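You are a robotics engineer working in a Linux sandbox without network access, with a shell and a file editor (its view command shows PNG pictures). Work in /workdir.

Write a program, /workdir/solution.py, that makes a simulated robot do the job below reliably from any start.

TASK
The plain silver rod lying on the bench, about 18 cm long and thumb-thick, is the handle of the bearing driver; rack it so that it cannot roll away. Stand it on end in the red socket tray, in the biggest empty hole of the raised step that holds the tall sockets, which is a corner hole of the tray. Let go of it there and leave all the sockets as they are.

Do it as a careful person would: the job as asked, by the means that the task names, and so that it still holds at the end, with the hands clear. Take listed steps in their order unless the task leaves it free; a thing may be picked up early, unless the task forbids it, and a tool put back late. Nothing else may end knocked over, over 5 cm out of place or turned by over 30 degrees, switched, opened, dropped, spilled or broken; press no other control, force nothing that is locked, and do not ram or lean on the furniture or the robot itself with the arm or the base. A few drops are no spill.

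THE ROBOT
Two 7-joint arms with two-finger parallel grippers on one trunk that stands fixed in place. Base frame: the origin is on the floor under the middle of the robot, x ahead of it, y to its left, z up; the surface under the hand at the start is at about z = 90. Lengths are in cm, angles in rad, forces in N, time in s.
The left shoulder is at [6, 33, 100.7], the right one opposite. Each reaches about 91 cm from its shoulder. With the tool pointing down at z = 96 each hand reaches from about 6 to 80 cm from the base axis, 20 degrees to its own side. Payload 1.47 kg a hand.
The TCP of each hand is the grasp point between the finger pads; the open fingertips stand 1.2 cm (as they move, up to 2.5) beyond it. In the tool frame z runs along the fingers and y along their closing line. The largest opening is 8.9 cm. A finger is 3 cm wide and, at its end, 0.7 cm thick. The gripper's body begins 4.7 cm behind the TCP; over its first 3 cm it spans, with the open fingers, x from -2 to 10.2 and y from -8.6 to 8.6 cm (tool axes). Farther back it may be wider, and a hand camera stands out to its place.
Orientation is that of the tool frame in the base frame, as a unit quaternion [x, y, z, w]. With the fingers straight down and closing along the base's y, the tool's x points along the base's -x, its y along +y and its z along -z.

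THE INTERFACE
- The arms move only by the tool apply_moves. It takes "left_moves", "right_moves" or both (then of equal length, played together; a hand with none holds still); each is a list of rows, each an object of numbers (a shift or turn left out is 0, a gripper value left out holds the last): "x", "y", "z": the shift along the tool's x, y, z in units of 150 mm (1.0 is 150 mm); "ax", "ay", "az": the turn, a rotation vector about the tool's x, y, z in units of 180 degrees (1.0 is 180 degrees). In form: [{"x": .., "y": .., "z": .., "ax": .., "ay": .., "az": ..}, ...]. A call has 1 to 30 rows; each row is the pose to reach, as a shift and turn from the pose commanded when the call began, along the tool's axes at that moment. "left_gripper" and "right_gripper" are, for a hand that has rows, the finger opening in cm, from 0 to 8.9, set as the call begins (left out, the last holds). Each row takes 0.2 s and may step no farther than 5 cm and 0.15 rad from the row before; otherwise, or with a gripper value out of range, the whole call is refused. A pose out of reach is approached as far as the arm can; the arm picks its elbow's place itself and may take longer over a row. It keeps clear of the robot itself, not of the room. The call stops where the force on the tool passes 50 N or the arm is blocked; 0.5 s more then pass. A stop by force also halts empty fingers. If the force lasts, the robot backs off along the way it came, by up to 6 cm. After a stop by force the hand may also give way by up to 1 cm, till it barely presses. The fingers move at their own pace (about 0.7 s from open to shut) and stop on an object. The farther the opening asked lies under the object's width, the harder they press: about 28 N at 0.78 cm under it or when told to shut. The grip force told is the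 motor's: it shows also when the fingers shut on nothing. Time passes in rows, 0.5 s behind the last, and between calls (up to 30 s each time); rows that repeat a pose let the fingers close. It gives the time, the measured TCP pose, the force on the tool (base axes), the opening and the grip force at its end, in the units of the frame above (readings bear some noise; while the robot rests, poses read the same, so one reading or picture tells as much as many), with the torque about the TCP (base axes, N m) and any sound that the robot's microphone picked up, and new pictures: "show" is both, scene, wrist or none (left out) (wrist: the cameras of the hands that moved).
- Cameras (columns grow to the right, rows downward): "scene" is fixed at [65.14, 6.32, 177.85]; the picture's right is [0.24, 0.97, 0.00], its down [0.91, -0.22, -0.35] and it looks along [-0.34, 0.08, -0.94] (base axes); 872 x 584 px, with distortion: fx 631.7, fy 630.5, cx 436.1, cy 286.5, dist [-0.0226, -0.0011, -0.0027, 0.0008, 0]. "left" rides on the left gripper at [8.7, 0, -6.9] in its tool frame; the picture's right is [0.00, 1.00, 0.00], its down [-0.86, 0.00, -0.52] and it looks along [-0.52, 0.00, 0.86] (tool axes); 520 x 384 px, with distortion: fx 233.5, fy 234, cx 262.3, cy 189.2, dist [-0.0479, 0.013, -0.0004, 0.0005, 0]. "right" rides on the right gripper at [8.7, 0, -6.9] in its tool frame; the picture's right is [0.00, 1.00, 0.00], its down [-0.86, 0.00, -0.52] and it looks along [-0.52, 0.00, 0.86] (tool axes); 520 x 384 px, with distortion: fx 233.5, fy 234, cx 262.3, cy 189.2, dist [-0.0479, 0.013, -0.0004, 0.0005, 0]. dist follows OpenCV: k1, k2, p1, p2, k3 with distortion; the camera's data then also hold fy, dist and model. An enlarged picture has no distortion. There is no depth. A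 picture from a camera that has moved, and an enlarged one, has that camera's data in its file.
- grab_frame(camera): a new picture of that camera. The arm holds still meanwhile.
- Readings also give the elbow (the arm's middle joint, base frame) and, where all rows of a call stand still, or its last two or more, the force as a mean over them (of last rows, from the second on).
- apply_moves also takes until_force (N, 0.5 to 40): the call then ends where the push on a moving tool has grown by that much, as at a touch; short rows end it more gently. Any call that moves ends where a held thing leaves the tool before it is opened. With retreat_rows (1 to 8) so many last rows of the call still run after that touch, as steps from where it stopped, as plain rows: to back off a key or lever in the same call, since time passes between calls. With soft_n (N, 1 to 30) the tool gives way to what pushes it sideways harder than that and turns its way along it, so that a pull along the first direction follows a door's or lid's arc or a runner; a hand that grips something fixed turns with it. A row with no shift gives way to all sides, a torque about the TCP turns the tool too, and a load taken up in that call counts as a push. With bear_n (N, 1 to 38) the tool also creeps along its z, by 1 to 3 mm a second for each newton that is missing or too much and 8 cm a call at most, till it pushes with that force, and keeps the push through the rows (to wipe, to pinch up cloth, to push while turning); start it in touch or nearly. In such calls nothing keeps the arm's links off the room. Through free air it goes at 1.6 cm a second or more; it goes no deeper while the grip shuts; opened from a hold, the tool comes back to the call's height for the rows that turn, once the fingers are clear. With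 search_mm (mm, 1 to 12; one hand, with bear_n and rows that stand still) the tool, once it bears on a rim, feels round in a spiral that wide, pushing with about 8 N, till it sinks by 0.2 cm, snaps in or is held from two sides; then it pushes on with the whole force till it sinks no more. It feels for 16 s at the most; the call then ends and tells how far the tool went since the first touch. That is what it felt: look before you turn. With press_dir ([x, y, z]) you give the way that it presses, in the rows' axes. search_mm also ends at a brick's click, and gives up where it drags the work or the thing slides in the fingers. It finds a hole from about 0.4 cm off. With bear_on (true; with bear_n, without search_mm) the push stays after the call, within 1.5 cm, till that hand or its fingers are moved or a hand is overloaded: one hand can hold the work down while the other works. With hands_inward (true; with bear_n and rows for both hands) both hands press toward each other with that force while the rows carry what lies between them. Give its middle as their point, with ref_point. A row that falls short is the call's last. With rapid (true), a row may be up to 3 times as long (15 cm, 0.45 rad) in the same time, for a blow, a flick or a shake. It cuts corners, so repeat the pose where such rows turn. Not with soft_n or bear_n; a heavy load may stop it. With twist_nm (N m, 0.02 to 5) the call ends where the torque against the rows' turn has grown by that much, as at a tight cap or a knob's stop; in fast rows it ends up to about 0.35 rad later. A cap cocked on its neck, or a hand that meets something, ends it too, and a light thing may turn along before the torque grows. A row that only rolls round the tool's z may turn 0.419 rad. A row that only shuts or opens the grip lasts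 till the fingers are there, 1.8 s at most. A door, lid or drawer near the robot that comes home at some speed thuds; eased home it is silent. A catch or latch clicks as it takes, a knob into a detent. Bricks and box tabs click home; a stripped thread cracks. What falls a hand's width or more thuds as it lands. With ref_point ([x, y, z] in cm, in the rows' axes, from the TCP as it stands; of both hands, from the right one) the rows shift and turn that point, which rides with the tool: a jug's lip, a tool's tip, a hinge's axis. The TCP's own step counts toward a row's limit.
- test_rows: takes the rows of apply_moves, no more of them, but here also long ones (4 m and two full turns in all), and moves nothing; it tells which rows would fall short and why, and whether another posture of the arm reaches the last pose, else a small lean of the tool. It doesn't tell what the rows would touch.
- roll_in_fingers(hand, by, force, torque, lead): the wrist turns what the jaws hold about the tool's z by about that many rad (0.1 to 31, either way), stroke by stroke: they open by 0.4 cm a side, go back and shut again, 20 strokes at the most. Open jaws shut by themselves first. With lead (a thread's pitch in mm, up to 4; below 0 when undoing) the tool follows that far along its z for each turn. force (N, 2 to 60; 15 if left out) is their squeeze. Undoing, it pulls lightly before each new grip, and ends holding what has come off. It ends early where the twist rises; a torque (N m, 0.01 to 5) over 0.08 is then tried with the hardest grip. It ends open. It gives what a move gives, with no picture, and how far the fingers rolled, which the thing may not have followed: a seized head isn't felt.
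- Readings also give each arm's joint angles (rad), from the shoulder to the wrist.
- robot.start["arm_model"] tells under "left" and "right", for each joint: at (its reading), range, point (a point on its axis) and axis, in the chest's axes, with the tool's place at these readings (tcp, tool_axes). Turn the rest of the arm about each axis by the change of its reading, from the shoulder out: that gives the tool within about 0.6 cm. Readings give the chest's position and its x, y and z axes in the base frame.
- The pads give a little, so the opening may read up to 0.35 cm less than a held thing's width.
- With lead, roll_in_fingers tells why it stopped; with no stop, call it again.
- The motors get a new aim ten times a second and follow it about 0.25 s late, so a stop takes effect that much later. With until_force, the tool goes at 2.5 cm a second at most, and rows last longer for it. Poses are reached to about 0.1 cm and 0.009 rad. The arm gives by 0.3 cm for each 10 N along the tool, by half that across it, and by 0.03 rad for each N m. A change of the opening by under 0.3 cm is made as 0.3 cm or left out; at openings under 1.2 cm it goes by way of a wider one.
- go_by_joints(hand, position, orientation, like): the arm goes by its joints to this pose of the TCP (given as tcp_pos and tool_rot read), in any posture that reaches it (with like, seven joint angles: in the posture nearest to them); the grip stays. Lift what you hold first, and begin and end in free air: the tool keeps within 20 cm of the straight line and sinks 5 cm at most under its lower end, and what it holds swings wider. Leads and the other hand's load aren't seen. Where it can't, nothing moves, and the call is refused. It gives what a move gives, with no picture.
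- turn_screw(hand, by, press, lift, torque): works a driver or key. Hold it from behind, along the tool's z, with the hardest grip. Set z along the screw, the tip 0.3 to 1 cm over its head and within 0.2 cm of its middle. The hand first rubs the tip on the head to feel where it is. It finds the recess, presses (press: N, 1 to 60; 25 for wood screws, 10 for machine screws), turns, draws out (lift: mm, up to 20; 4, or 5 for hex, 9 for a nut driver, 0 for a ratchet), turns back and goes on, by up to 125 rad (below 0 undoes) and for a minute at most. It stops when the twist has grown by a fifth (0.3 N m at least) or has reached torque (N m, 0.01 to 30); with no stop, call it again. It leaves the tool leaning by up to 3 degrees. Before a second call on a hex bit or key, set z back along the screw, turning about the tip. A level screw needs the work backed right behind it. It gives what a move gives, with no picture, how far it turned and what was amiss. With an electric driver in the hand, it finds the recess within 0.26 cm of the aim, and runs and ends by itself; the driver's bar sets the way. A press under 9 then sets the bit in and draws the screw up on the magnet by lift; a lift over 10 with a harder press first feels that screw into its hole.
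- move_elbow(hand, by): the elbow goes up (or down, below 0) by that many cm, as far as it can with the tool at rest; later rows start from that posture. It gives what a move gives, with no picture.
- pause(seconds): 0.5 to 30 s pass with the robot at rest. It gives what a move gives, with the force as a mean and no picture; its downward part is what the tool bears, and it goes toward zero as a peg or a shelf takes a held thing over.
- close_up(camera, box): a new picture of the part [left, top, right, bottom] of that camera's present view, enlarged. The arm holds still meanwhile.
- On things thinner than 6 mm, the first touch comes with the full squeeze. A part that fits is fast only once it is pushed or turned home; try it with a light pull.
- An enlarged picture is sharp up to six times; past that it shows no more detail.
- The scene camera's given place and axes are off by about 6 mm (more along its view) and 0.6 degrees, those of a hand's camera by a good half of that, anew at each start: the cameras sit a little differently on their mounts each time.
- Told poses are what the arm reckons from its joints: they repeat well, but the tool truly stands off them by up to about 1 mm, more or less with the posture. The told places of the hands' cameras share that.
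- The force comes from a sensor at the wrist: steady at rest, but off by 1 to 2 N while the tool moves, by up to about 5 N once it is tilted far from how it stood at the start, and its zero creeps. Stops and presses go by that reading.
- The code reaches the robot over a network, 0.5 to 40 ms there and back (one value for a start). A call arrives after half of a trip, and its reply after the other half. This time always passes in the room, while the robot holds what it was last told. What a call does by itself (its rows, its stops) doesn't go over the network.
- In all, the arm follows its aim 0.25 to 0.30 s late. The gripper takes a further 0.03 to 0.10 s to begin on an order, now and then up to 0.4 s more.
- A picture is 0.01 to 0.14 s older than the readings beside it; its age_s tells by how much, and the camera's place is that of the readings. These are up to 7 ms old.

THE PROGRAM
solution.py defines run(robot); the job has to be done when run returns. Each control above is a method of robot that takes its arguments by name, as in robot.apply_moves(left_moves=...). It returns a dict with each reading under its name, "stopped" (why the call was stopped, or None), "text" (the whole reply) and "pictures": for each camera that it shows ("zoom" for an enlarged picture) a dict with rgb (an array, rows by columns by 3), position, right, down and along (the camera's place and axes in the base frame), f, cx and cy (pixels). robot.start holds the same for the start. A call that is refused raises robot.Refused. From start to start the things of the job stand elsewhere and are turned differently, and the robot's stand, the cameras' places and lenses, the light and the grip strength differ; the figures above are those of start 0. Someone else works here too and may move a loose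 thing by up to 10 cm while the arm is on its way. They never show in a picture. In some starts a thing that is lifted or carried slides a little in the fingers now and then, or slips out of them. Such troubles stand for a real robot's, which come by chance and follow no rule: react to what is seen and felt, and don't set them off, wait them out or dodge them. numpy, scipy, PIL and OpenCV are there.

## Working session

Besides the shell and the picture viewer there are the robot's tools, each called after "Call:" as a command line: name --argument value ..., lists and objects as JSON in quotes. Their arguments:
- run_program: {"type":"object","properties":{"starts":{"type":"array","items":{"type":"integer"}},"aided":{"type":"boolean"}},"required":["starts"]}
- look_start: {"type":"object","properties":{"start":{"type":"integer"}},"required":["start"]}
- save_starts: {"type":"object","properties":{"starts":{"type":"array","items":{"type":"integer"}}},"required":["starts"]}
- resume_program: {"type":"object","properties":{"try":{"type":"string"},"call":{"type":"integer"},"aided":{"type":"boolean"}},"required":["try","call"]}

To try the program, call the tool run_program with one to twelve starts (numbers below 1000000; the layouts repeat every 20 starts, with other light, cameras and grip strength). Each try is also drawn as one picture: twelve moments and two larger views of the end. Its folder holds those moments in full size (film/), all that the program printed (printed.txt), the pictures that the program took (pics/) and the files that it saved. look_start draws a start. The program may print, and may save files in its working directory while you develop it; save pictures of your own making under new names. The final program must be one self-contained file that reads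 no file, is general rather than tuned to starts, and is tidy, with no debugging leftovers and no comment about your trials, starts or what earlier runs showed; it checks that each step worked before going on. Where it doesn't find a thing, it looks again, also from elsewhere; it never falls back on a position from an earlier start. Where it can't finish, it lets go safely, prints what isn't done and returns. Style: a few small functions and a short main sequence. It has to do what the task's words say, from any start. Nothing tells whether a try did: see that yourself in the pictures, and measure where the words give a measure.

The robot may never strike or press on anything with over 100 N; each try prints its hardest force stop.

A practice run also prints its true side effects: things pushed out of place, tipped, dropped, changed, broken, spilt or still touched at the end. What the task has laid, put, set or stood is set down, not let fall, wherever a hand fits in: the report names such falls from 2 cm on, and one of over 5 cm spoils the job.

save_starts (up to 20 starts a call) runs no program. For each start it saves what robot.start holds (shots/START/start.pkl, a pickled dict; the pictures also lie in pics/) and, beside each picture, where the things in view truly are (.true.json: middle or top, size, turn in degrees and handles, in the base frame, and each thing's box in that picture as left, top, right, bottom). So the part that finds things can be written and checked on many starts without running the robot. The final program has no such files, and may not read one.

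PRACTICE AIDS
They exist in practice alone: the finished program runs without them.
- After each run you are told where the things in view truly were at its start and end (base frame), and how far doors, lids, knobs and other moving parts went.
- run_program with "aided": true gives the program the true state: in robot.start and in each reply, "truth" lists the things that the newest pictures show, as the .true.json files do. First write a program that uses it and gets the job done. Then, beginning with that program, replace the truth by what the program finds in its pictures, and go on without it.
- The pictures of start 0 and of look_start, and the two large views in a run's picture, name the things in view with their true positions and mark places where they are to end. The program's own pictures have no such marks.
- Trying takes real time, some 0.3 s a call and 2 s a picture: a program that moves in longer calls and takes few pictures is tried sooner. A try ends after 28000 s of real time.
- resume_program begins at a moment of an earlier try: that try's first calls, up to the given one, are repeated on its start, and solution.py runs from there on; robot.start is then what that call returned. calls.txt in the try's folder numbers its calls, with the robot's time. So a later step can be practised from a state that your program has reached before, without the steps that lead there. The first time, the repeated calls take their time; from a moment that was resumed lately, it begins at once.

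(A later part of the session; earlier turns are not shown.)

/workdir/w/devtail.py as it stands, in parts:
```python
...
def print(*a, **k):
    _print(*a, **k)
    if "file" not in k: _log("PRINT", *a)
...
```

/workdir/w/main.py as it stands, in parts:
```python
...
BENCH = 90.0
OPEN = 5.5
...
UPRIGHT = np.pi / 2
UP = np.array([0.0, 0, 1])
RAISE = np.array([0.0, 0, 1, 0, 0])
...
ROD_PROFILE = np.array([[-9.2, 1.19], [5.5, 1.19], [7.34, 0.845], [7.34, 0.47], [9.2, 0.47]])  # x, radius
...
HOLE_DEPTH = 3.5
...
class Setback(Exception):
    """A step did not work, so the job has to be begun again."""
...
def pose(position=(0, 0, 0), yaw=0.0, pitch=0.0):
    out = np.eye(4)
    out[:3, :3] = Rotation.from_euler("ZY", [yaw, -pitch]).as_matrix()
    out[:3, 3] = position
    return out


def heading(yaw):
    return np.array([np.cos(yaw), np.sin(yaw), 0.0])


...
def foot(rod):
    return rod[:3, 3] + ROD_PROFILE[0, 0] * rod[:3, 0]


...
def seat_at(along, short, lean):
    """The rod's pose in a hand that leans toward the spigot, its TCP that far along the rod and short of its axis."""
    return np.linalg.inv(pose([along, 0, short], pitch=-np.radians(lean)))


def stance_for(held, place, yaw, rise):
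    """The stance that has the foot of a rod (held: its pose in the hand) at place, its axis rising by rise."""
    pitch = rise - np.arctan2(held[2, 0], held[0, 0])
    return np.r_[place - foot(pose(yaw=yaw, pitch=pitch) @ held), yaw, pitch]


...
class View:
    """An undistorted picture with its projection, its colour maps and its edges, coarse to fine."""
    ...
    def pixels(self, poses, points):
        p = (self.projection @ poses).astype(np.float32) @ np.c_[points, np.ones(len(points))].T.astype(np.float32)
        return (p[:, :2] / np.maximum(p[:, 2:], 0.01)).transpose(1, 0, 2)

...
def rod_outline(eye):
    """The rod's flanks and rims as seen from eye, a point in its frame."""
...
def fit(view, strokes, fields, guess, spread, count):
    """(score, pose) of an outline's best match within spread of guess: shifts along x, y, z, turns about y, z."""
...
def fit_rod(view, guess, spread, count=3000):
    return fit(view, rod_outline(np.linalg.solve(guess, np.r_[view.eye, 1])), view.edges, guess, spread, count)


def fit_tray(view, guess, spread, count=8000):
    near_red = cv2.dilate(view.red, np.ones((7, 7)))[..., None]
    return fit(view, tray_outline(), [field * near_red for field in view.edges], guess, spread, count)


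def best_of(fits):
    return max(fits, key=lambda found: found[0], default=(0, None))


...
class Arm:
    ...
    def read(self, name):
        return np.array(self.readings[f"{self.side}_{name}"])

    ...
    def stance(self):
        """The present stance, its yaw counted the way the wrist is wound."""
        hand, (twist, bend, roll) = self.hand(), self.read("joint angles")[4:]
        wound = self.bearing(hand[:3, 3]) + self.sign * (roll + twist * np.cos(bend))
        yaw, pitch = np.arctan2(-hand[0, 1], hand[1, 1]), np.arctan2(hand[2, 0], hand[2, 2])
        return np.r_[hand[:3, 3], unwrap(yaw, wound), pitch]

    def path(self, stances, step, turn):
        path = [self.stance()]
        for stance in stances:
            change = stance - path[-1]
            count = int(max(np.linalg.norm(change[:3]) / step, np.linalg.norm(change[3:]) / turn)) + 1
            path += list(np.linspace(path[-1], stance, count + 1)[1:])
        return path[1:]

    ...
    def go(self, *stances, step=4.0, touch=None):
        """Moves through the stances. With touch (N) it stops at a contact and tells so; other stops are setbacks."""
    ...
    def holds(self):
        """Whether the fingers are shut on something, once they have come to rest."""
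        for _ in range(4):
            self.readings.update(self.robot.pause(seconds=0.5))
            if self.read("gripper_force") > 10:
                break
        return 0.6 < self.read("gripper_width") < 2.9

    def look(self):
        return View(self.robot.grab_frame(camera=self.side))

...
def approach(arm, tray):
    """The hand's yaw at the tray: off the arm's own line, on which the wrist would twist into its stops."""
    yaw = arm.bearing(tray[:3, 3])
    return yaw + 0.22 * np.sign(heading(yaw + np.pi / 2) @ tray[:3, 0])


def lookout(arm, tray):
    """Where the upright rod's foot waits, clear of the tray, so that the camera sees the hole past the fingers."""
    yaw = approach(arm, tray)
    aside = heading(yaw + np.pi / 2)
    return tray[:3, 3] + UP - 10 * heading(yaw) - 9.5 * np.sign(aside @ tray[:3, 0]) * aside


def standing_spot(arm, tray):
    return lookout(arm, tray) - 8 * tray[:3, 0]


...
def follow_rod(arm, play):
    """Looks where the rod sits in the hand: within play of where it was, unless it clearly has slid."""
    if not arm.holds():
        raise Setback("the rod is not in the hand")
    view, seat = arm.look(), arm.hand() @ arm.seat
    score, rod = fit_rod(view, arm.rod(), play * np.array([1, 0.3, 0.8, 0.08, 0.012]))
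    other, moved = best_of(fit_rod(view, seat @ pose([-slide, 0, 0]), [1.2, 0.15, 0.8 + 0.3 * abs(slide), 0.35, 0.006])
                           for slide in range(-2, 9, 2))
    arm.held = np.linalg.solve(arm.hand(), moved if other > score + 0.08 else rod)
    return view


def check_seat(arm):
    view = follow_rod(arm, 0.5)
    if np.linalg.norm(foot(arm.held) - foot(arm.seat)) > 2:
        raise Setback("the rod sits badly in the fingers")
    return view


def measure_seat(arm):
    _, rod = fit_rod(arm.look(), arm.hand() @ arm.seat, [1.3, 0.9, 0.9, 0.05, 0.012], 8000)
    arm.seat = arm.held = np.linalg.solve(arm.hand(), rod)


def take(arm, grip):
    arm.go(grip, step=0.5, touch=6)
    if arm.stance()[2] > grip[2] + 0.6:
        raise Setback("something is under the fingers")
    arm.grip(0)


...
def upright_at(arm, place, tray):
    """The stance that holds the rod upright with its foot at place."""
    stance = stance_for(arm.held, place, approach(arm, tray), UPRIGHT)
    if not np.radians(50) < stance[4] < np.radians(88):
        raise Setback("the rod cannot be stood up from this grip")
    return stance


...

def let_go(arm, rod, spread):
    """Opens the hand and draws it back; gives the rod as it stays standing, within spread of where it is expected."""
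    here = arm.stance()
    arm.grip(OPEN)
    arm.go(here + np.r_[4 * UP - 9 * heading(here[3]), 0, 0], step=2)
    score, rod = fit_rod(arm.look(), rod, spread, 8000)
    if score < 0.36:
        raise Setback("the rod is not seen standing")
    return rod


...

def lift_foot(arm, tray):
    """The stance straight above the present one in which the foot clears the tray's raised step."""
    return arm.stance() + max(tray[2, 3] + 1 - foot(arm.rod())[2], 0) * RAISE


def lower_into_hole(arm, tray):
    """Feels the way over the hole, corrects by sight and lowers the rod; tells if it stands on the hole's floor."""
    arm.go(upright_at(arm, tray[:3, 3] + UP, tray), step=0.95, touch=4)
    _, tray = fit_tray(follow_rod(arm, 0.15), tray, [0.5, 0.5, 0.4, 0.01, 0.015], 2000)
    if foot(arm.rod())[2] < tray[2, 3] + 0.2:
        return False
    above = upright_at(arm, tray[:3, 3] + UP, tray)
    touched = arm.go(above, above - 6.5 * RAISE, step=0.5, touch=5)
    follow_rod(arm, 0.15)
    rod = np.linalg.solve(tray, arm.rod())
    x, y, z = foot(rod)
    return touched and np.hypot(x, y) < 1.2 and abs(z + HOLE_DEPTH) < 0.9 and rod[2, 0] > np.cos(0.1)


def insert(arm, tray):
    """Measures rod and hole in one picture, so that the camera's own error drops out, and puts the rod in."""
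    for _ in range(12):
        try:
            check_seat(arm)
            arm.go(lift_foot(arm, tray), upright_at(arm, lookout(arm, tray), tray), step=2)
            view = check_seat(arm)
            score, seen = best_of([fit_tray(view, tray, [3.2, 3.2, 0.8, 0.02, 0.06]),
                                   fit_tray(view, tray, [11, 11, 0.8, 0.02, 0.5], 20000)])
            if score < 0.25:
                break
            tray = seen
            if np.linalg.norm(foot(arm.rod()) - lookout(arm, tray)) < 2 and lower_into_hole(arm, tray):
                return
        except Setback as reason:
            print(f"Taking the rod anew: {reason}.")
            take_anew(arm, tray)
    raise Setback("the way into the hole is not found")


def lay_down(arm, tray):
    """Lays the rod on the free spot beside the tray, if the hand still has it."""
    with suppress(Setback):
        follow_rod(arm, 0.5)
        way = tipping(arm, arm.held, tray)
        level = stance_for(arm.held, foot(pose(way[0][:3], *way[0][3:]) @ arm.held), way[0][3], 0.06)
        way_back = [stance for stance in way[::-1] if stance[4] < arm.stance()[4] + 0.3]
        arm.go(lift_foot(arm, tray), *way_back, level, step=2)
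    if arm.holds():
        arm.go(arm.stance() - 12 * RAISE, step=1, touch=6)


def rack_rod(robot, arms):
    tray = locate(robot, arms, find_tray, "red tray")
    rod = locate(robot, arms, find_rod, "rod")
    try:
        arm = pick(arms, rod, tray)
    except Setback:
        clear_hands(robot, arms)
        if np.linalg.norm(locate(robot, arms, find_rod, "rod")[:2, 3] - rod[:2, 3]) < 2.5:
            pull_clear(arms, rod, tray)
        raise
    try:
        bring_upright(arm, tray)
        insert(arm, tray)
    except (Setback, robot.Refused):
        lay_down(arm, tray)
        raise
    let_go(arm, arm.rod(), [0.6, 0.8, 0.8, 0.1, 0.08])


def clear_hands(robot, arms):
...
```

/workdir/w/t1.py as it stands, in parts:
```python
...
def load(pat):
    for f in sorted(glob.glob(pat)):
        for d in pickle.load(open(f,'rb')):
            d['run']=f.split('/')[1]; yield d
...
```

```bash
cd /workdir; cat > w/tmp_c.py <<'E'
import pickle, numpy as np
S=pickle.load(open('w/follow_set.pkl','rb'))
for i,s in enumerate(S):
    c=np.linalg.solve(s['hand'],np.r_[s['rod']['centre'],1])[:3]
    true_slide=np.linalg.norm(c-s['seat'][:3,3]); err=np.linalg.norm(c-s['held'][:3,3])
    sc=[float(f[4]) for f in s['fits']]
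    near=max(sc[0],sc[2]); far=max(sc[1:2]+sc[3:])
    flag = err>0.9 or (true_slide<1 and far>near-0.01)or true_slide>=1
    if flag: print(i,s['run'],s['n'],'slide %.1f err %.1f'%(true_slide,err),' '.join('%.2f'%x for x in sc),'margin %.2f'%(far-near), s['where'][2])
E
python3 w/tmp_c.py
```

```text
6 016_start1 126 slide 4.4 err 0.7 0.14 0.29 0.32 0.43 0.64 0.47 0.36 margin 0.32 follow_rod
7 016_start1 128 slide 4.4 err 0.7 0.64 0.32 0.32 0.43 0.64 0.47 0.39 margin -0.01 follow_rod
10 016_start1 157 slide 3.4 err 2.6 0.07 0.25 0.22 0.21 0.30 0.32 0.32 margin 0.10 follow_rod
11 016_start1 160 slide 3.3 err 2.2 0.34 0.27 0.26 0.25 0.35 0.32 0.33 margin 0.01 follow_rod
12 016_start1 162 slide 3.3 err 1.6 0.37 0.27 0.25 0.26 0.34 0.31 0.34 margin -0.03 follow_rod
15 016_start1 190 slide 1.1 err 0.9 0.33 0.32 0.58 0.56 0.42 0.50 0.48 margin -0.02 follow_rod
16 016_start1 193 slide 1.2 err 0.6 0.60 0.33 0.62 0.62 0.42 0.43 0.46 margin 0.00 follow_rod
17 016_start1 196 slide 1.1 err 0.6 0.57 0.33 0.52 0.51 0.46 0.52 0.52 margin -0.05 follow_rod
18 016_start1 199 slide 1.1 err 0.6 0.65 0.37 0.65 0.57 0.40 0.43 0.39 margin -0.09 follow_rod
22 016_start10 76 slide 0.4 err 1.1 0.48 0.34 0.46 0.33 0.32 0.31 0.31 margin -0.13 follow_rod
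25 016_start10 104 slide 4.7 err 0.8 0.17 0.26 0.32 0.41 0.60 0.53 0.42 margin 0.28 follow_rod
26 016_start10 107 slide 4.7 err 0.8 0.60 0.33 0.33 0.45 0.60 0.55 0.36 margin 0.01 follow_rod
27 016_start10 109 slide 4.7 err 0.8 0.59 0.32 0.35 0.45 0.61 0.54 0.34 margin 0.02 follow_rod
30 016_start10 137 slide 5.0 err 5.4 0.09 0.16 0.17 0.30 0.25 0.28 0.31 margin 0.14 follow_rod
33 016_start10 166 slide 1.3 err 0.8 0.22 0.32 0.55 0.55 0.43 0.50 0.48 margin -0.00 follow_rod
34 016_start10 169 slide 1.3 err 0.6 0.60 0.34 0.60 0.61 0.35 0.39 0.46 margin 0.00 follow_rod
35 016_start10 172 slide 1.3 err 0.5 0.54 0.37 0.48 0.47 0.45 0.53 0.54 margin 0.00 follow_rod
36 016_start10 175 slide 1.3 err 0.5 0.57 0.33 0.57 0.57 0.41 0.42 0.43 margin 0.00 follow_rod
43 016_start12 105 slide 5.2 err 1.4 0.08 0.30 0.34 0.38 0.52 0.47 0.34 margin 0.18 follow_rod
44 016_start12 108 slide 5.2 err 1.4 0.53 0.37 0.39 0.43 0.53 0.48 0.34 margin -0.01 follow_rod
45 016_start12 110 slide 5.2 err 1.4 0.54 0.37 0.35 0.43 0.51 0.48 0.36 margin -0.03 follow_rod
48 016_start12 138 slide 6.4 err 3.4 0.08 0.25 0.22 0.25 0.30 0.31 0.36 margin 0.14 follow_rod
49 016_start12 141 slide 6.4 err 3.9 0.42 0.21 0.24 0.19 0.25 0.28 0.37 margin -0.05 follow_rod
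50 016_start12 143 slide 6.4 err 4.1 0.47 0.21 0.24 0.20 0.25 0.30 0.32 margin -0.15 follow_rod
55 016_start12 192 slide 1.4 err 0.4 0.34 0.33 0.58 0.58 0.45 0.49 0.45 margin 0.00 follow_rod
56 016_start12 195 slide 1.3 err 0.6 0.61 0.37 0.62 0.61 0.35 0.39 0.41 margin -0.01 follow_rod
57 016_start12 198 slide 1.4 err 0.6 0.63 0.34 0.64 0.63 0.38 0.52 0.51 margin -0.01 follow_rod
58 016_start12 201 slide 1.4 err 0.7 0.66 0.33 0.66 0.65 0.48 0.44 0.39 margin -0.01 follow_rod
83 024_start106 75 slide 0.3 err 0.3 0.51 0.34 0.50 0.39 0.36 0.53 0.49 margin 0.02 follow_rod
87 025_start105 49 slide 5.0 err 0.4 0.04 0.28 0.30 0.34 0.52 0.50 0.33 margin 0.22 follow_rod
88 025_start105 52 slide 4.9 err 0.6 0.55 0.25 0.27 0.36 0.55 0.52 0.33 margin 0.00 follow_rod
89 025_start105 54 slide 4.9 err 0.6 0.55 0.25 0.26 0.37 0.55 0.52 0.32 margin 0.00 follow_rod
104 027_start12 92 slide 0.8 err 1.1 0.52 0.48 0.53 0.38 0.37 0.35 0.35 margin -0.05 follow_rod
108 027_start12 196 slide 0.9 err 0.9 0.40 0.30 0.35 0.28 0.22 0.17 0.16 margin -0.09 follow_rod
118 032_start2012 2 slide 4.9 err 1.0 0.22 0.35 0.38 0.37 0.56 0.51 0.31 margin 0.18 follow_rod
119 032_start2012 5 slide 4.9 err 1.0 0.57 0.35 0.37 0.38 0.52 0.52 0.35 margin -0.04 follow_rod
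121 032_start2012 19 slide 4.8 err 0.7 0.23 0.32 0.27 0.36 0.59 0.51 0.38 margin 0.32 follow_rod
122 032_start2012 22 slide 4.8 err 0.8 0.61 0.33 0.27 0.36 0.53 0.49 0.38 margin -0.08 follow_rod
150 033_start31002 48 slide 4.9 err 0.6 0.21 0.28 0.26 0.42 0.59 0.53 0.37 margin 0.33 follow_rod
151 033_start31002 50 slide 4.9 err 0.6 0.59 0.31 0.24 0.43 0.58 0.53 0.36 margin -0.00 follow_rod
152 033_start31002 53 slide 4.9 err 0.6 0.56 0.31 0.25 0.42 0.59 0.53 0.37 margin 0.03 follow_rod
154 033_start31002 67 slide 5.1 err 0.9 0.21 0.25 0.30 0.40 0.59 0.52 0.30 margin 0.30 follow_rod
155 033_start31002 70 slide 5.1 err 0.8 0.59 0.29 0.31 0.37 0.48 0.51 0.31 margin -0.07 follow_rod
158 033_start31002 87 slide 0.4 err 5.5 0.43 0.39 0.48 0.37 0.54 0.54 0.47 margin 0.06 follow_rod
159 033_start31002 89 slide 0.4 err 5.8 0.52 0.40 0.48 0.37 0.54 0.54 0.48 margin 0.03 follow_rod
160 033_start31002 92 slide 0.4 err 5.7 0.53 0.40 0.47 0.37 0.55 0.54 0.47 margin 0.02 follow_rod
162 033_start31002 106 slide 5.0 err 4.2 0.26 0.27 0.29 0.32 0.36 0.36 0.26 margin 0.07 follow_rod
163 033_start31002 109 slide 5.0 err 4.2 0.36 0.29 0.30 0.31 0.36 0.37 0.28 margin 0.01 follow_rod
164 033_start31002 134 slide 1.2 err 1.3 0.43 0.43 0.46 0.35 0.37 0.40 0.39 margin -0.03 follow_rod
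```

```bash
cd /workdir; cat > w/tmp_c.py <<'E'
import pickle, numpy as np
S=pickle.load(open('w/follow_set.pkl','rb'))
R=[]
for i,s in enumerate(S):
    c=np.array(s['rod']['centre']); guess=s['fits'][0][1]
    off=np.linalg.norm(c-guess[:3,3])
    sc=[float(f[4]) for f in s['fits']]
    R.append((max(sc[1:])/sc[0],off,sc[0],i,s['run'],s['n']))
R.sort(reverse=True)
for r in R[:40]: print('ratio %.2f off %.1f tight %.2f'%r[:3],*r[3:])
print(np.sort([round(r[2],2) for r in R if r[1]<0.9])[:20])
E
python3 w/tmp_c.py
```

```text
ratio 12.49 off 5.1 tight 0.04 87 025_start105 49
ratio 6.41 off 5.2 tight 0.08 43 016_start12 105
ratio 4.92 off 3.4 tight 0.07 10 016_start1 157
ratio 4.65 off 4.5 tight 0.14 6 016_start1 126
ratio 4.64 off 6.4 tight 0.08 48 016_start12 138
ratio 3.47 off 4.9 tight 0.17 25 016_start10 104
ratio 3.40 off 5.0 tight 0.09 30 016_start10 137
ratio 2.79 off 5.1 tight 0.21 150 033_start31002 48
ratio 2.75 off 5.1 tight 0.21 154 033_start31002 67
ratio 2.61 off 4.8 tight 0.23 121 032_start2012 19
ratio 2.60 off 4.9 tight 0.22 118 032_start2012 2
ratio 2.56 off 1.4 tight 0.22 33 016_start10 166
ratio 1.78 off 1.2 tight 0.33 15 016_start1 190
ratio 1.73 off 1.3 tight 0.34 55 016_start12 192
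ratio 1.40 off 5.0 tight 0.26 162 033_start31002 106
ratio 1.26 off 0.4 tight 0.43 158 033_start31002 87
ratio 1.10 off 0.2 tight 0.56 66 018_start12 50
ratio 1.07 off 1.2 tight 0.43 164 033_start31002 134
ratio 1.06 off 5.5 tight 0.52 159 033_start31002 89
ratio 1.06 off 0.6 tight 0.56 152 033_start31002 53
ratio 1.05 off 0.3 tight 0.54 70 018_start6 29
ratio 1.04 off 0.2 tight 0.58 74 018_start8 52
ratio 1.04 off 5.8 tight 0.53 160 033_start31002 92
ratio 1.04 off 0.8 tight 0.59 27 016_start10 109
ratio 1.04 off 0.7 tight 0.56 62 018_start1 32
ratio 1.03 off 0.8 tight 0.61 128 033_start10804 27
ratio 1.03 off 0.4 tight 0.53 97 026_start108 60
ratio 1.03 off 0.6 tight 0.57 174 033_start422 70
ratio 1.03 off 0.2 tight 0.50 64 018_start12 44
ratio 1.03 off 0.2 tight 0.51 83 024_start106 75
ratio 1.03 off 0.5 tight 0.66 38 016_start12 45
ratio 1.03 off 1.0 tight 0.60 16 016_start1 193
ratio 1.02 off 0.8 tight 0.55 127 033_start10804 21
ratio 1.02 off 2.6 tight 0.34 11 016_start1 160
ratio 1.02 off 0.4 tight 0.61 181 033_start826 58
ratio 1.02 off 0.5 tight 0.58 85 025_start105 42
ratio 1.02 off 0.3 tight 0.51 82 024_start106 72
ratio 1.02 off 0.6 tight 0.63 57 016_start12 198
ratio 1.02 off 0.3 tight 0.61 56 016_start12 195
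ratio 1.02 off 4.2 tight 0.36 163 033_start31002 109
[0.4  0.41 0.43 0.46 0.48 0.48 0.48 0.49 0.49 0.49 0.5  0.51 0.51 0.51
 0.51 0.51 0.51 0.52 0.52 0.52]
```

```bash
cd /workdir; cp w/main.py w/main_v3.py; python3 - <<'E'
s=open('w/main.py').read()
s=s.replace("moved if other > score + 0.08 else rod","moved if other > 1.35 * score else rod")
a=s.index("def let_go(arm, rod, spread):"); b=s.index("def lay_down(arm, tray):")
new='''def lift_foot(arm, tray):
    """The stance straight above the present one in which the foot clears the tray's raised step."""
    return arm.stance() + max(tray[2, 3] + 1 - foot(arm.rod())[2], 0) * RAISE


def off_hole(rod, tray):
    return np.linalg.norm((foot(rod) - tray[:3, 3])[:2])


def in_hole(rod, tray):
    depth = tray[2, 3] - foot(rod)[2]
    return off_hole(rod, tray) < 1.5 and abs(depth - HOLE_DEPTH) < 1.2 and rod[2, 0] > np.cos(0.1)


def sight_tray(arm, tray):
    """Measures rod and tray in one picture from the lookout, so that the camera's own error drops out."""
    if foot(arm.rod())[2] < tray[2, 3]:
        arm.go(lift_foot(arm, tray), step=2)
        check_seat(arm)
    arm.go(upright_at(arm, lookout(arm, tray), tray), step=0.95, touch=4)
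    view = check_seat(arm)
    score, seen = best_of([fit_tray(view, tray, [3.2, 3.2, 0.8, 0.02, 0.06]),
                           fit_tray(view, tray, [11, 11, 0.8, 0.02, 0.5], 20000)])
    return seen if score > 0.25 else None


def lower_into_hole(arm, tray):
    """Feels the way over the hole, corrects by sight and lowers the rod; tells if it stands on the hole's floor."""
    arm.go(upright_at(arm, tray[:3, 3] + UP, tray), step=0.95, touch=4)
    _, tray = fit_tray(check_seat(arm, 0.15), tray, [0.5, 0.5, 0.4, 0.01, 0.015], 2000)
    if foot(arm.rod())[2] < tray[2, 3] + 0.2:
        return False
    above = upright_at(arm, tray[:3, 3] + UP, tray)
    touched = arm.go(above, above - 6.5 * RAISE, step=0.5, touch=5)
    check_seat(arm, 0.15)
    return touched and in_hole(arm.rod(), tray)


def set_down(arm, tray):
    """Stands a rod that has slid in the fingers on its foot: where it is, but never on top of the tray."""
    follow_rod(arm, 0.5)
    rod = arm.rod()
    if foot(rod)[2] > BENCH + 1.3 and off_hole(rod, tray) > 0.9:
        arm.go(lift_foot(arm, tray), upright_at(arm, standing_spot(arm, tray), tray), step=2)
    elif rod[2, 0] < np.cos(0.12):
        arm.go(upright_at(arm, foot(rod) + 0.3 * UP, tray), step=0.5, touch=6)
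    arm.go(arm.stance() - 8 * RAISE, step=0.5, touch=6)


def let_go(arm):
    """Opens the hand and draws it back; gives the rod as it is seen standing."""
    here = arm.stance()
    expected = pose([*arm.rod()[:2, 3], BENCH + 0.2 - ROD_PROFILE[0, 0]], here[3], UPRIGHT)
    arm.grip(OPEN)
    arm.go(here + np.r_[4 * UP - 9 * heading(here[3]), 0, 0], step=2)
    score, rod = fit_rod(arm.look(), expected, [0.5, 3, 3, 0, 0], 8000)
    if score < 0.36:
        raise Setback("the rod is not seen standing")
    return rod


def take_standing(arm, rod, tray):
    arm.seat, yaw = seat_at(1, 1, 15), approach(arm, tray)
    grip = stance_for(arm.seat, foot(rod), yaw, UPRIGHT)
    arm.go(grip - np.r_[6 * heading(yaw), 0, 0], step=2)
    take(arm, grip)
    if not arm.holds():
        raise Setback("the rod is not in the hand")
    measure_seat(arm)


def insert(arm, tray):
    """Leaves the rod standing in the hole. If it slides in the fingers on the way, it is stood up and taken anew."""
    for _ in range(12):
        try:
            check_seat(arm)
            seen = sight_tray(arm, tray)
            if seen is None:
                break
            tray = seen
            if np.linalg.norm(foot(arm.rod()) - lookout(arm, tray)) > 2 or not lower_into_hole(arm, tray):
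                continue
        except Setback as reason:
            print(f"Setting the rod down: {reason}.")
            if arm.holds():
                set_down(arm, tray)
        rod = let_go(arm)
        if in_hole(rod, tray):
            return
        take_standing(arm, rod, tray)
    raise Setback("the way into the hole is not found")


'''
s=s[:a]+new+s[b:]
s=s.replace('''def check_seat(arm):
    view = follow_rod(arm, 0.5)''','''def check_seat(arm, play=0.5):
    view = follow_rod(arm, play)''')
s=s.replace('''        raise
    let_go(arm, arm.rod(), [0.6, 0.8, 0.8, 0.1, 0.08])
''','''        raise
''')
open('w/main.py','w').write(s)
E
cat > w/tmp_d.py <<'E'
import pickle, glob, numpy as np, sys
sys.path.insert(0,'w'); import main as M
for f in sorted(glob.glob('runs/*/data.pkl')):
    if int(f[5:8])<15: continue
    D=pickle.load(open(f,'rb')); tray=None
    for d in D:
        for x in d.get('fits',[]):
            if x[0]=='fit_tray' and d['cam']!='scene' and x[2][0]>3 and x[4]>0.4: tray=x[5]
        if 'let_go' in d.get('where',[]) and d['rod'] and tray is not None:
            g=d['fits'][0][1]; v=M.View(d)
            e=M.pose([*g[:2,3],M.BENCH+0.2+9.2],0.6,M.UPRIGHT)
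            sc,rod=M.fit_rod(v,e,[0.5,3,3,0,0],8000)
            true_off=np.linalg.norm(np.array(d['rod']['centre'][:2])-d['hole']['top'][:2]) if d['hole'] else -1
            print(f[5:-9],d['n'],'old %.2f new %.2f'%(d['fits'][0][4],sc),'err',np.round(rod[:3,3]-d['rod']['centre'],1),'tilt',d['rod']['tilt'],'off %.2f true %.2f depth %.2f'%(M.off_hole(rod,tray),true_off,tray[2,3]-M.foot(rod)[2]),M.in_hole(rod,tray))
E
python3 w/tmp_d.py
```

```text
032_start2012 45 old 0.58 new 0.49 err [ 0.7  0.8 -0.7] tilt 90 off 0.55 true 0.14 depth 3.84 True
033_start10804 39 old 0.59 new 0.50 err [ 1.1  1.2 -0.7] tilt 90 off 1.03 true 0.10 depth 3.63 True
033_start2012 37 old 0.66 new 0.53 err [ 1.7 -0.5 -0.4] tilt 90 off 2.10 true 0.14 depth 4.58 False
033_start20905 113 old 0.63 new 0.53 err [ 2.3 -0.1 -0.6] tilt 90 off 1.94 true 0.22 depth 4.36 False
033_start31002 57 old 0.56 new 0.56 err [ 0.2 -0.2  0.2] tilt 90 off 3.74 true 3.85 depth 3.79 False
033_start31002 74 old 0.56 new 0.56 err [ 0.1 -0.3  0.5] tilt 90 off 12.53 true 12.50 depth 3.54 False
033_start31002 96 old 0.48 new 0.48 err [ 0.4 -0.   0. ] tilt 90 off 0.85 true 0.58 depth 3.46 True
033_start31002 113 old 0.37 new 0.36 err [-0.2 -2.5  7.3] tilt 82 off 14.48 true 11.28 depth 3.23 False
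033_start31002 170 old 0.54 new 0.45 err [ 1.6  1.1 -0.6] tilt 90 off 1.91 true 0.10 depth 4.27 False
033_start422 79 old 0.60 new 0.51 err [ 1.4  0.6 -0.5] tilt 90 off 1.84 true 0.22 depth 4.06 False
033_start826 61 old 0.63 new 0.55 err [ 1.   1.  -0.6] tilt 90 off 1.07 true 0.10 depth 3.93 True
```

```bash
cd /workdir; cat > w/tmp_d.py <<'E'
import pickle, glob, numpy as np, sys
sys.path.insert(0,'w'); import main as M
for f in sorted(glob.glob('runs/*/data.pkl')):
    if int(f[5:8])<15: continue
    D=pickle.load(open(f,'rb')); tray=None
    for d in D:
        for x in d.get('fits',[]):
            if x[0]=='fit_tray' and d['cam']!='scene' and x[2][0]>3 and x[4]>0.4: tray=x[5]
        if 'let_go' in d.get('where',[]) and d['rod'] and tray is not None:
            g=d['fits'][0][1]; v=M.View(d); old=d['fits'][0][5]
            e=M.pose([*g[:2,3],M.BENCH+0.2+9.2],0.6,M.UPRIGHT)
            st=M.rod_outline(np.linalg.solve(e,np.r_[v.eye,1])); 
            print(f[5:-9],d['n'],'old %.2f'%d['fits'][0][4],np.round(old[:3,3]-d['rod']['centre'],1),'lean %.0f'%np.degrees(np.arccos(old[2,0])),'eye',np.round(v.eye-d['rod']['centre']),end=' ')
            for cut,sp in((-5,[0.3,3,3,0,0]),(-5,[0.6,3,3,0.02,0.02]),(-10,[0.3,3,3,0.0,0.0])):
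                sc,rod=M.fit(v,st[st[:,:,0].min(1)>cut],v.edges,e,sp,8000)
                print('| %.2f'%sc,np.round(rod[:3,3]-d['rod']['centre'],1),'off %.1f'%M.off_hole(rod,tray),end=' ')
            print()
E
python3 w/tmp_d.py
```

```text
032_start2012 45 old 0.58 [ 0.8  1.  -0.4] lean 4 eye [-10. -10.  15.] | 0.56 [ 0.3  0.5 -0.4] off 0.1 | 0.54 [ 1.1  1.3 -0.8] off 1.4 | 0.48 [ 0.4  0.6 -0.5] off 0.2 
033_start10804 39 old 0.59 [ 1.   1.1 -0.3] lean 5 eye [-12. -10.  15.] | 0.60 [ 0.6  0.8 -0.5] off 0.4 | 0.53 [ 1.4  1.6 -0.8] off 1.7 | 0.53 [ 0.6  0.7 -0.4] off 0.4 
033_start2012 37 old 0.66 [ 0.5 -0.2  0.4] lean 5 eye [-15.   2.  16.] | 0.59 [ 1.1 -0.4 -0.2] off 1.5 | 0.59 [ 1.2 -0.4 -0.2] off 1.6 | 0.53 [ 1.7 -0.5 -0.4] off 2.1 
033_start20905 113 old 0.63 [1.2 0.1 0.2] lean 5 eye [-14.   2.  15.] | 0.57 [ 1.6 -0.  -0.3] off 1.3 | 0.58 [ 1.6 -0.  -0.2] off 1.4 | 0.51 [ 2.1 -0.  -0.5] off 1.7 
033_start31002 57 old 0.56 [ 0.2 -0.2  0.2] lean 0 eye [-11. -10.  20.] | 0.57 [ 0.4 -0.   0. ] off 3.6 | 0.53 [ 0.6  0.2 -0.1] off 3.3 | 0.56 [ 0.2 -0.2  0.2] off 3.8 
033_start31002 74 old 0.56 [ 0.1 -0.3  0.4] lean 0 eye [-9. -8. 22.] | 0.68 [ 0.4  0.  -0. ] off 12.2 | 0.70 [ 0.4 -0.   0.3] off 12.1 | 0.56 [ 0.1 -0.3  0.5] off 12.5 
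033_start31002 96 old 0.48 [0.5 0.  0. ] lean 0 eye [-11. -10.  15.] | 0.53 [ 0.4 -0.1  0.1] off 0.8 | 0.55 [ 0.3 -0.   0.1] off 0.9 | 0.48 [ 0.4 -0.   0. ] off 0.9 
033_start31002 113 old 0.37 [ 0.1 -2.3  6.9] lean 0 eye [-10.  -9.  27.] | 0.39 [ 0.1 -2.3  7. ] off 14.3 | 0.41 [-0.1 -2.4  7.3] off 14.2 | 0.36 [ 0.  -2.3  7. ] off 14.3 
033_start31002 170 old 0.54 [0.5 0.3 0.3] lean 5 eye [-12. -10.  15.] | 0.44 [ 1.3  0.9 -0.5] off 1.6 | 0.47 [ 1.1  0.9 -0.3] off 1.6 | 0.44 [ 1.4  1.  -0.5] off 1.7 
033_start422 79 old 0.60 [ 0.6 -0.1  0.2] lean 4 eye [-11. -10.  15.] | 0.51 [ 1.4  0.6 -0.5] off 1.8 | 0.60 [ 0.5 -0.   0. ] off 0.9 | 0.51 [ 1.4  0.6 -0.5] off 1.8 
033_start826 61 old 0.63 [ 0.8  0.8 -0.2] lean 5 eye [-11. -10.  15.] | 0.61 [ 0.7  0.8 -0.5] off 0.8 | 0.59 [ 1.   1.1 -0.6] off 1.4 | 0.56 [ 0.8  0.8 -0.5] off 0.8 
```

```bash
cd /workdir; cat > w/tmp_e.py <<'E'
import pickle, glob, numpy as np, sys, cv2
sys.path.insert(0,'w'); import main as M
ims=[]
for f,n in (('033_start31002',96),('033_start31002',170),('033_start422',79),('033_start2012',37)):
    D=pickle.load(open('runs/%s/data.pkl'%f,'rb'))
    d=[d for d in D if d['n']==n][0]; v=M.View(d); print(d['rod'], [p.get('age_s') for p in d['pictures'].values()])
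    e=M.pose(d['rod']['centre'],0.6,M.UPRIGHT)
    st=M.rod_outline(np.linalg.solve(e,np.r_[v.eye,1]))
    im=cv2.resize(v.rgb[60:280,210:330].astype(np.uint8)[...,::-1],None,fx=3.5,fy=3.5,interpolation=cv2.INTER_CUBIC)
    p=v.pixels(e[None],st.mean(1))[:,0].T
    for u,w in p: cv2.circle(im,(int((u-210+.5)*3.5),int((w-60+.5)*3.5)),1,(0,255,0),-1)
    ims.append(im)
cv2.imwrite('w/m.png',np.hstack(ims))
E
python3 w/tmp_e.py
```

```text
{'name': 'driver handle', 'centre': [68.2, 2.6, 99.6], 'size': [18.4, 2.4, 2.4], 'yaw': -10.0, 'tilt': 90, 'foot_top_z': [90.4, 108.8]} [0.137]
{'name': 'driver handle', 'centre': [70.6, 1.1, 99.6], 'size': [18.4, 2.4, 2.4], 'yaw': 4.0, 'tilt': 90, 'foot_top_z': [90.4, 108.8]} [0.136]
{'name': 'driver handle', 'centre': [67.9, 2.2, 99.6], 'size': [18.4, 2.4, 2.4], 'yaw': -17.0, 'tilt': 90, 'foot_top_z': [90.4, 108.8]} [0.122]
{'name': 'driver handle', 'centre': [72.6, 7.4, 99.6], 'size': [18.4, 2.4, 2.4], 'yaw': 37.0, 'tilt': 90, 'foot_top_z': [90.4, 108.8]} [0.031]
```

View /workdir/w/m.png

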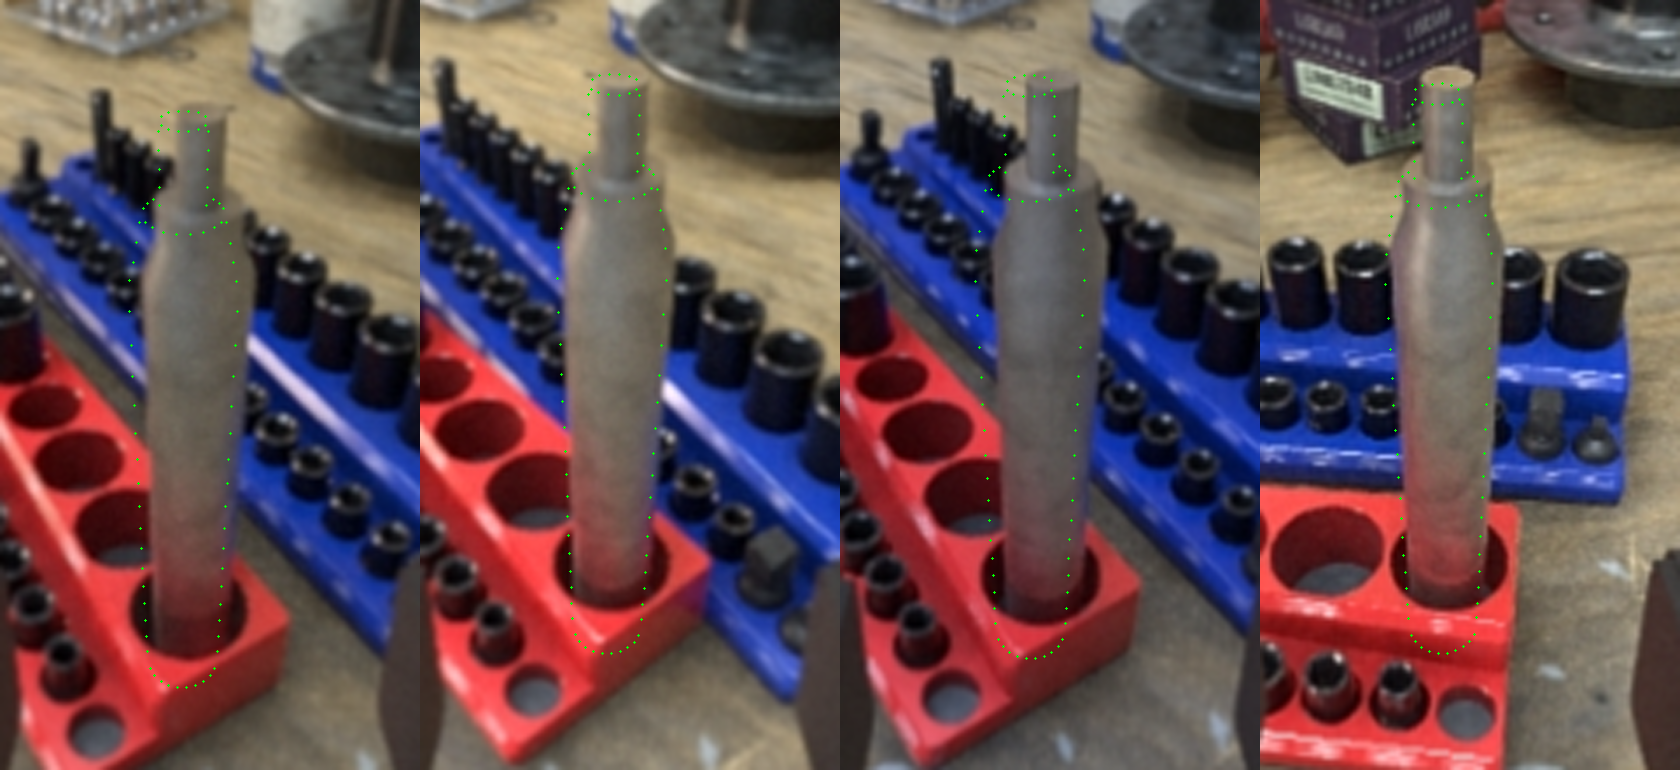

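```bash
cd /workdir; python3 - <<'E'
s=open('w/main.py').read()
a=s.index("def off_hole(rod, tray):"); b=s.index("def lay_down(arm, tray):")
new='''def off_hole(point, tray):
    return np.linalg.norm(point[:2] - tray[:2, 3])


def sight_tray(arm, tray):
    """Measures rod and tray in one picture from the lookout, so that the camera's own error drops out."""
    check_seat(arm)
    if foot(arm.rod())[2] < tray[2, 3]:
        arm.go(lift_foot(arm, tray), step=2)
        check_seat(arm)
    arm.go(upright_at(arm, lookout(arm, tray), tray), step=0.95, touch=4)
    view = check_seat(arm)
    score, seen = best_of([fit_tray(view, tray, [3.2, 3.2, 0.8, 0.02, 0.06]),
                           fit_tray(view, tray, [11, 11, 0.8, 0.02, 0.5], 20000)])
    return seen if score > 0.25 else None


def lower_into_hole(arm, tray):
    """Feels the way over the hole, corrects by sight and lowers the rod; tells if it stands on the hole's floor."""
    arm.go(upright_at(arm, tray[:3, 3] + UP, tray), step=0.95, touch=4)
    _, tray = fit_tray(follow_rod(arm, 0.15), tray, [0.5, 0.5, 0.4, 0.01, 0.015], 2000)
    if foot(arm.rod())[2] < tray[2, 3] + 0.2:
        return False
    above = upright_at(arm, tray[:3, 3] + UP, tray)
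    touched = arm.go(above, above - 6.5 * RAISE, step=0.5, touch=5)
    follow_rod(arm, 0.15)
    rod = np.linalg.solve(tray, arm.rod())
    x, y, z = foot(rod)
    return touched and np.hypot(x, y) < 1.2 and abs(z + HOLE_DEPTH) < 0.9 and rod[2, 0] > np.cos(0.1)


def set_down(arm, tray):
    """Stands a rod that has slid in the fingers on its foot, but not on the tray's top; gives its likely pose."""
    if arm.holds():
        follow_rod(arm, 0.5)
        place = foot(arm.rod())
        if place[2] > BENCH + 1.5 and off_hole(place, tray) > 0.9:
            arm.go(lift_foot(arm, tray), upright_at(arm, standing_spot(arm, tray), tray), step=2)
        elif arm.rod()[2, 0] < np.cos(0.12):
            arm.go(upright_at(arm, place + 0.3 * UP, tray), step=0.5, touch=6)
        arm.go(arm.stance() - 8 * RAISE, step=0.5, touch=6)
    return pose([*arm.rod()[:2, 3], BENCH + 0.1 - ROD_PROFILE[0, 0]], approach(arm, tray), UPRIGHT)


def let_go(arm, rod, spread):
    """Opens the hand and draws it back; gives the rod as it stays standing, within spread of where it is expected."""
    here = arm.stance()
    arm.grip(OPEN)
    arm.go(here + np.r_[4 * UP - 9 * heading(here[3]), 0, 0], step=2)
    score, rod = fit_rod(arm.look(), rod, spread, 8000)
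    if score < 0.38:
        raise Setback("the rod is not seen standing")
    return rod


def take_standing(arm, rod, tray):
    arm.seat, yaw = seat_at(1, 1, 15), approach(arm, tray)
    grip = stance_for(arm.seat, foot(rod), yaw, UPRIGHT)
    arm.go(grip - np.r_[6 * heading(yaw), 0, 0], step=2)
    take(arm, grip)
    if not arm.holds():
        raise Setback("the rod is not in the hand")
    measure_seat(arm)


def insert(arm, tray):
    """Leaves the rod standing in the hole. If it slides in the fingers on the way, it is set down and taken anew."""
    for _ in range(12):
        try:
            seen = sight_tray(arm, tray)
            if seen is None:
                break
            tray = seen
            if np.linalg.norm(foot(arm.rod()) - lookout(arm, tray)) > 2 or not lower_into_hole(arm, tray):
                continue
            expected, spread = arm.rod(), [0.6, 0.8, 0.8, 0.1, 0.08]
        except Setback as reason:
            print(f"Setting the rod down: {reason}.")
            expected, spread = set_down(arm, tray), [0.3, 3, 3, 0, 0]
        rod = let_go(arm, expected, spread)
        if off_hole(rod[:3, 3], tray) < 2.5:  # the hole is the only place to stand that near
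            return
        take_standing(arm, rod, tray)
    raise Setback("the way into the hole is not found")


'''
s=s[:a]+new+s[b:]
s=s.replace('''def check_seat(arm, play=0.5):
    view = follow_rod(arm, play)''','''def check_seat(arm):
    view = follow_rod(arm, 0.5)''')
open('w/main.py','w').write(s)
E
diff w/main_v3.py w/main.py | head -150; awk 'length>120' w/main.py; python3 -m pyflakes w/main.py; cat w/cont.py; grep -n "" runs/033_start31002/calls.txt | sed -n 100,108p | cut -c1-150
```

```text
429c429
<     arm.held = np.linalg.solve(arm.hand(), moved if other > score + 0.08 else rod)
---
>     arm.held = np.linalg.solve(arm.hand(), moved if other > 1.35 * score else rod)
507,515c507,509
< def let_go(arm, rod, spread):
<     """Opens the hand and draws it back; gives the rod as it stays standing, within spread of where it is expected."""
<     here = arm.stance()
<     arm.grip(OPEN)
<     arm.go(here + np.r_[4 * UP - 9 * heading(here[3]), 0, 0], step=2)
<     score, rod = fit_rod(arm.look(), rod, spread, 8000)
<     if score < 0.36:
<         raise Setback("the rod is not seen standing")
<     return rod
---
> def lift_foot(arm, tray):
>     """The stance straight above the present one in which the foot clears the tray's raised step."""
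>     return arm.stance() + max(tray[2, 3] + 1 - foot(arm.rod())[2], 0) * RAISE
518,533c512,513
< def take_anew(arm, tray):
<     """Stands a rod that has slid in the fingers on its foot, lets go and takes it by its middle again."""
<     if arm.holds():
<         follow_rod(arm, 0.5)
<         leaning = arm.rod()[2, 0] < np.cos(0.12)
<         plumb = upright_at(arm, foot(arm.rod()) + 0.3 * UP, tray) if leaning else arm.stance()
<         arm.go(plumb, plumb - 8 * RAISE, step=0.5, touch=6)
<     yaw = approach(arm, tray)
<     rod = let_go(arm, pose([*arm.rod()[:2, 3], BENCH - ROD_PROFILE[0, 0]], yaw, UPRIGHT), [0.4, 3, 3, 0, 0])
<     arm.seat = seat_at(1, 1, 15)
<     grip = stance_for(arm.seat, foot(rod), yaw, UPRIGHT)
<     arm.go(grip - np.r_[6 * heading(yaw), 0, 0], step=2)
<     take(arm, grip)
<     if not arm.holds():
<         raise Setback("the rod is not in the hand")
<     measure_seat(arm)
---
> def off_hole(point, tray):
>     return np.linalg.norm(point[:2] - tray[:2, 3])
536,538c516,526
< def lift_foot(arm, tray):
<     """The stance straight above the present one in which the foot clears the tray's raised step."""
<     return arm.stance() + max(tray[2, 3] + 1 - foot(arm.rod())[2], 0) * RAISE
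---
> def sight_tray(arm, tray):
>     """Measures rod and tray in one picture from the lookout, so that the camera's own error drops out."""
>     check_seat(arm)
>     if foot(arm.rod())[2] < tray[2, 3]:
>         arm.go(lift_foot(arm, tray), step=2)
>         check_seat(arm)
>     arm.go(upright_at(arm, lookout(arm, tray), tray), step=0.95, touch=4)
>     view = check_seat(arm)
>     score, seen = best_of([fit_tray(view, tray, [3.2, 3.2, 0.8, 0.02, 0.06]),
>                            fit_tray(view, tray, [11, 11, 0.8, 0.02, 0.5], 20000)])
>     return seen if score > 0.25 else None
554a543,576
> def set_down(arm, tray):
>     """Stands a rod that has slid in the fingers on its foot, but not on the tray's top; gives its likely pose."""
>     if arm.holds():
>         follow_rod(arm, 0.5)
>         place = foot(arm.rod())
>         if place[2] > BENCH + 1.5 and off_hole(place, tray) > 0.9:
>             arm.go(lift_foot(arm, tray), upright_at(arm, standing_spot(arm, tray), tray), step=2)
>         elif arm.rod()[2, 0] < np.cos(0.12):
>             arm.go(upright_at(arm, place + 0.3 * UP, tray), step=0.5, touch=6)
>         arm.go(arm.stance() - 8 * RAISE, step=0.5, touch=6)
>     return pose([*arm.rod()[:2, 3], BENCH + 0.1 - ROD_PROFILE[0, 0]], approach(arm, tray), UPRIGHT)
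> 
> 
> def let_go(arm, rod, spread):
>     """Opens the hand and draws it back; gives the rod as it stays standing, within spread of where it is expected."""
>     here = arm.stance()
>     arm.grip(OPEN)
>     arm.go(here + np.r_[4 * UP - 9 * heading(here[3]), 0, 0], step=2)
>     score, rod = fit_rod(arm.look(), rod, spread, 8000)
>     if score < 0.38:
>         raise Setback("the rod is not seen standing")
>     return rod
> 
> 
> def take_standing(arm, rod, tray):
>     arm.seat, yaw = seat_at(1, 1, 15), approach(arm, tray)
>     grip = stance_for(arm.seat, foot(rod), yaw, UPRIGHT)
>     arm.go(grip - np.r_[6 * heading(yaw), 0, 0], step=2)
>     take(arm, grip)
>     if not arm.holds():
>         raise Setback("the rod is not in the hand")
>     measure_seat(arm)
> 
> 
556c578
<     """Measures rod and hole in one picture, so that the camera's own error drops out, and puts the rod in."""
---
>     """Leaves the rod standing in the hole. If it slides in the fingers on the way, it is set down and taken anew."""
559,564c581,582
<             check_seat(arm)
<             arm.go(lift_foot(arm, tray), upright_at(arm, lookout(arm, tray), tray), step=2)
<             view = check_seat(arm)
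<             score, seen = best_of([fit_tray(view, tray, [3.2, 3.2, 0.8, 0.02, 0.06]),
<                                    fit_tray(view, tray, [11, 11, 0.8, 0.02, 0.5], 20000)])
<             if score < 0.25:
---
>             seen = sight_tray(arm, tray)
>             if seen is None:
567,568c585,587
<             if np.linalg.norm(foot(arm.rod()) - lookout(arm, tray)) < 2 and lower_into_hole(arm, tray):
<                 return
---
>             if np.linalg.norm(foot(arm.rod()) - lookout(arm, tray)) > 2 or not lower_into_hole(arm, tray):
>                 continue
>             expected, spread = arm.rod(), [0.6, 0.8, 0.8, 0.1, 0.08]
570,571c589,594
<             print(f"Taking the rod anew: {reason}.")
<             take_anew(arm, tray)
---
>             print(f"Setting the rod down: {reason}.")
>             expected, spread = set_down(arm, tray), [0.3, 3, 3, 0, 0]
>         rod = let_go(arm, expected, spread)
>         if off_hole(rod[:3, 3], tray) < 2.5:  # the hole is the only place to stand that near
>             return
>         take_standing(arm, rod, tray)
603d625
<     let_go(arm, arm.rod(), [0.6, 0.8, 0.8, 0.1, 0.08])


# ======== continue with the rod in the hand (development only)
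def _run(robot):
    readings = dict(robot.start)
    arms = [Arm(robot, side, readings) for side in ("left", "right")]
    arm = min(arms, key=lambda a: a.read("gripper_width"))
    tray = pose([*HOLE, 93.8], np.radians(75))
    arm.seat = arm.held = np.linalg.inv(pose([1, 0, 2.2], pitch=-np.radians(15)))
    try: CONT(arm, tray)
    except Setback as e: print("Setback", e, {k: v for k, v in readings.items() if k in (arm.side + "_joint angles", arm.side + "_elbow", "text")})
100:100 152.5 s pause
101:101 152.5 s grab_frame
102:102 153.8 s pause
103:103 153.8 s grab_frame
104:104 157.1 s apply_moves
105:105 158.1 s pause
106:106 158.1 s grab_frame
107:107 159.7 s pause
108:108 160.7 s pause
python3.13: No module named pyflakes
```

```bash
cd /workdir; cat > w/fault2.py <<'E'


# ======== injected setbacks over the tray (development only)
_lower = lower_into_hole
_OFFS = [(-2.0, 0.5, 1), (0, 0, 1)]
def lower_into_hole(arm, tray):
    if _OFFS:
        arm.go(upright_at(arm, (tray @ [*_OFFS.pop(0), 1])[:3], tray), step=0.95, touch=4)
        raise Setback("injected")
    return _lower(arm, tray)
E
cat w/main.py w/devtail.py w/fault2.py > solution.py
```

```text
(no output)
```

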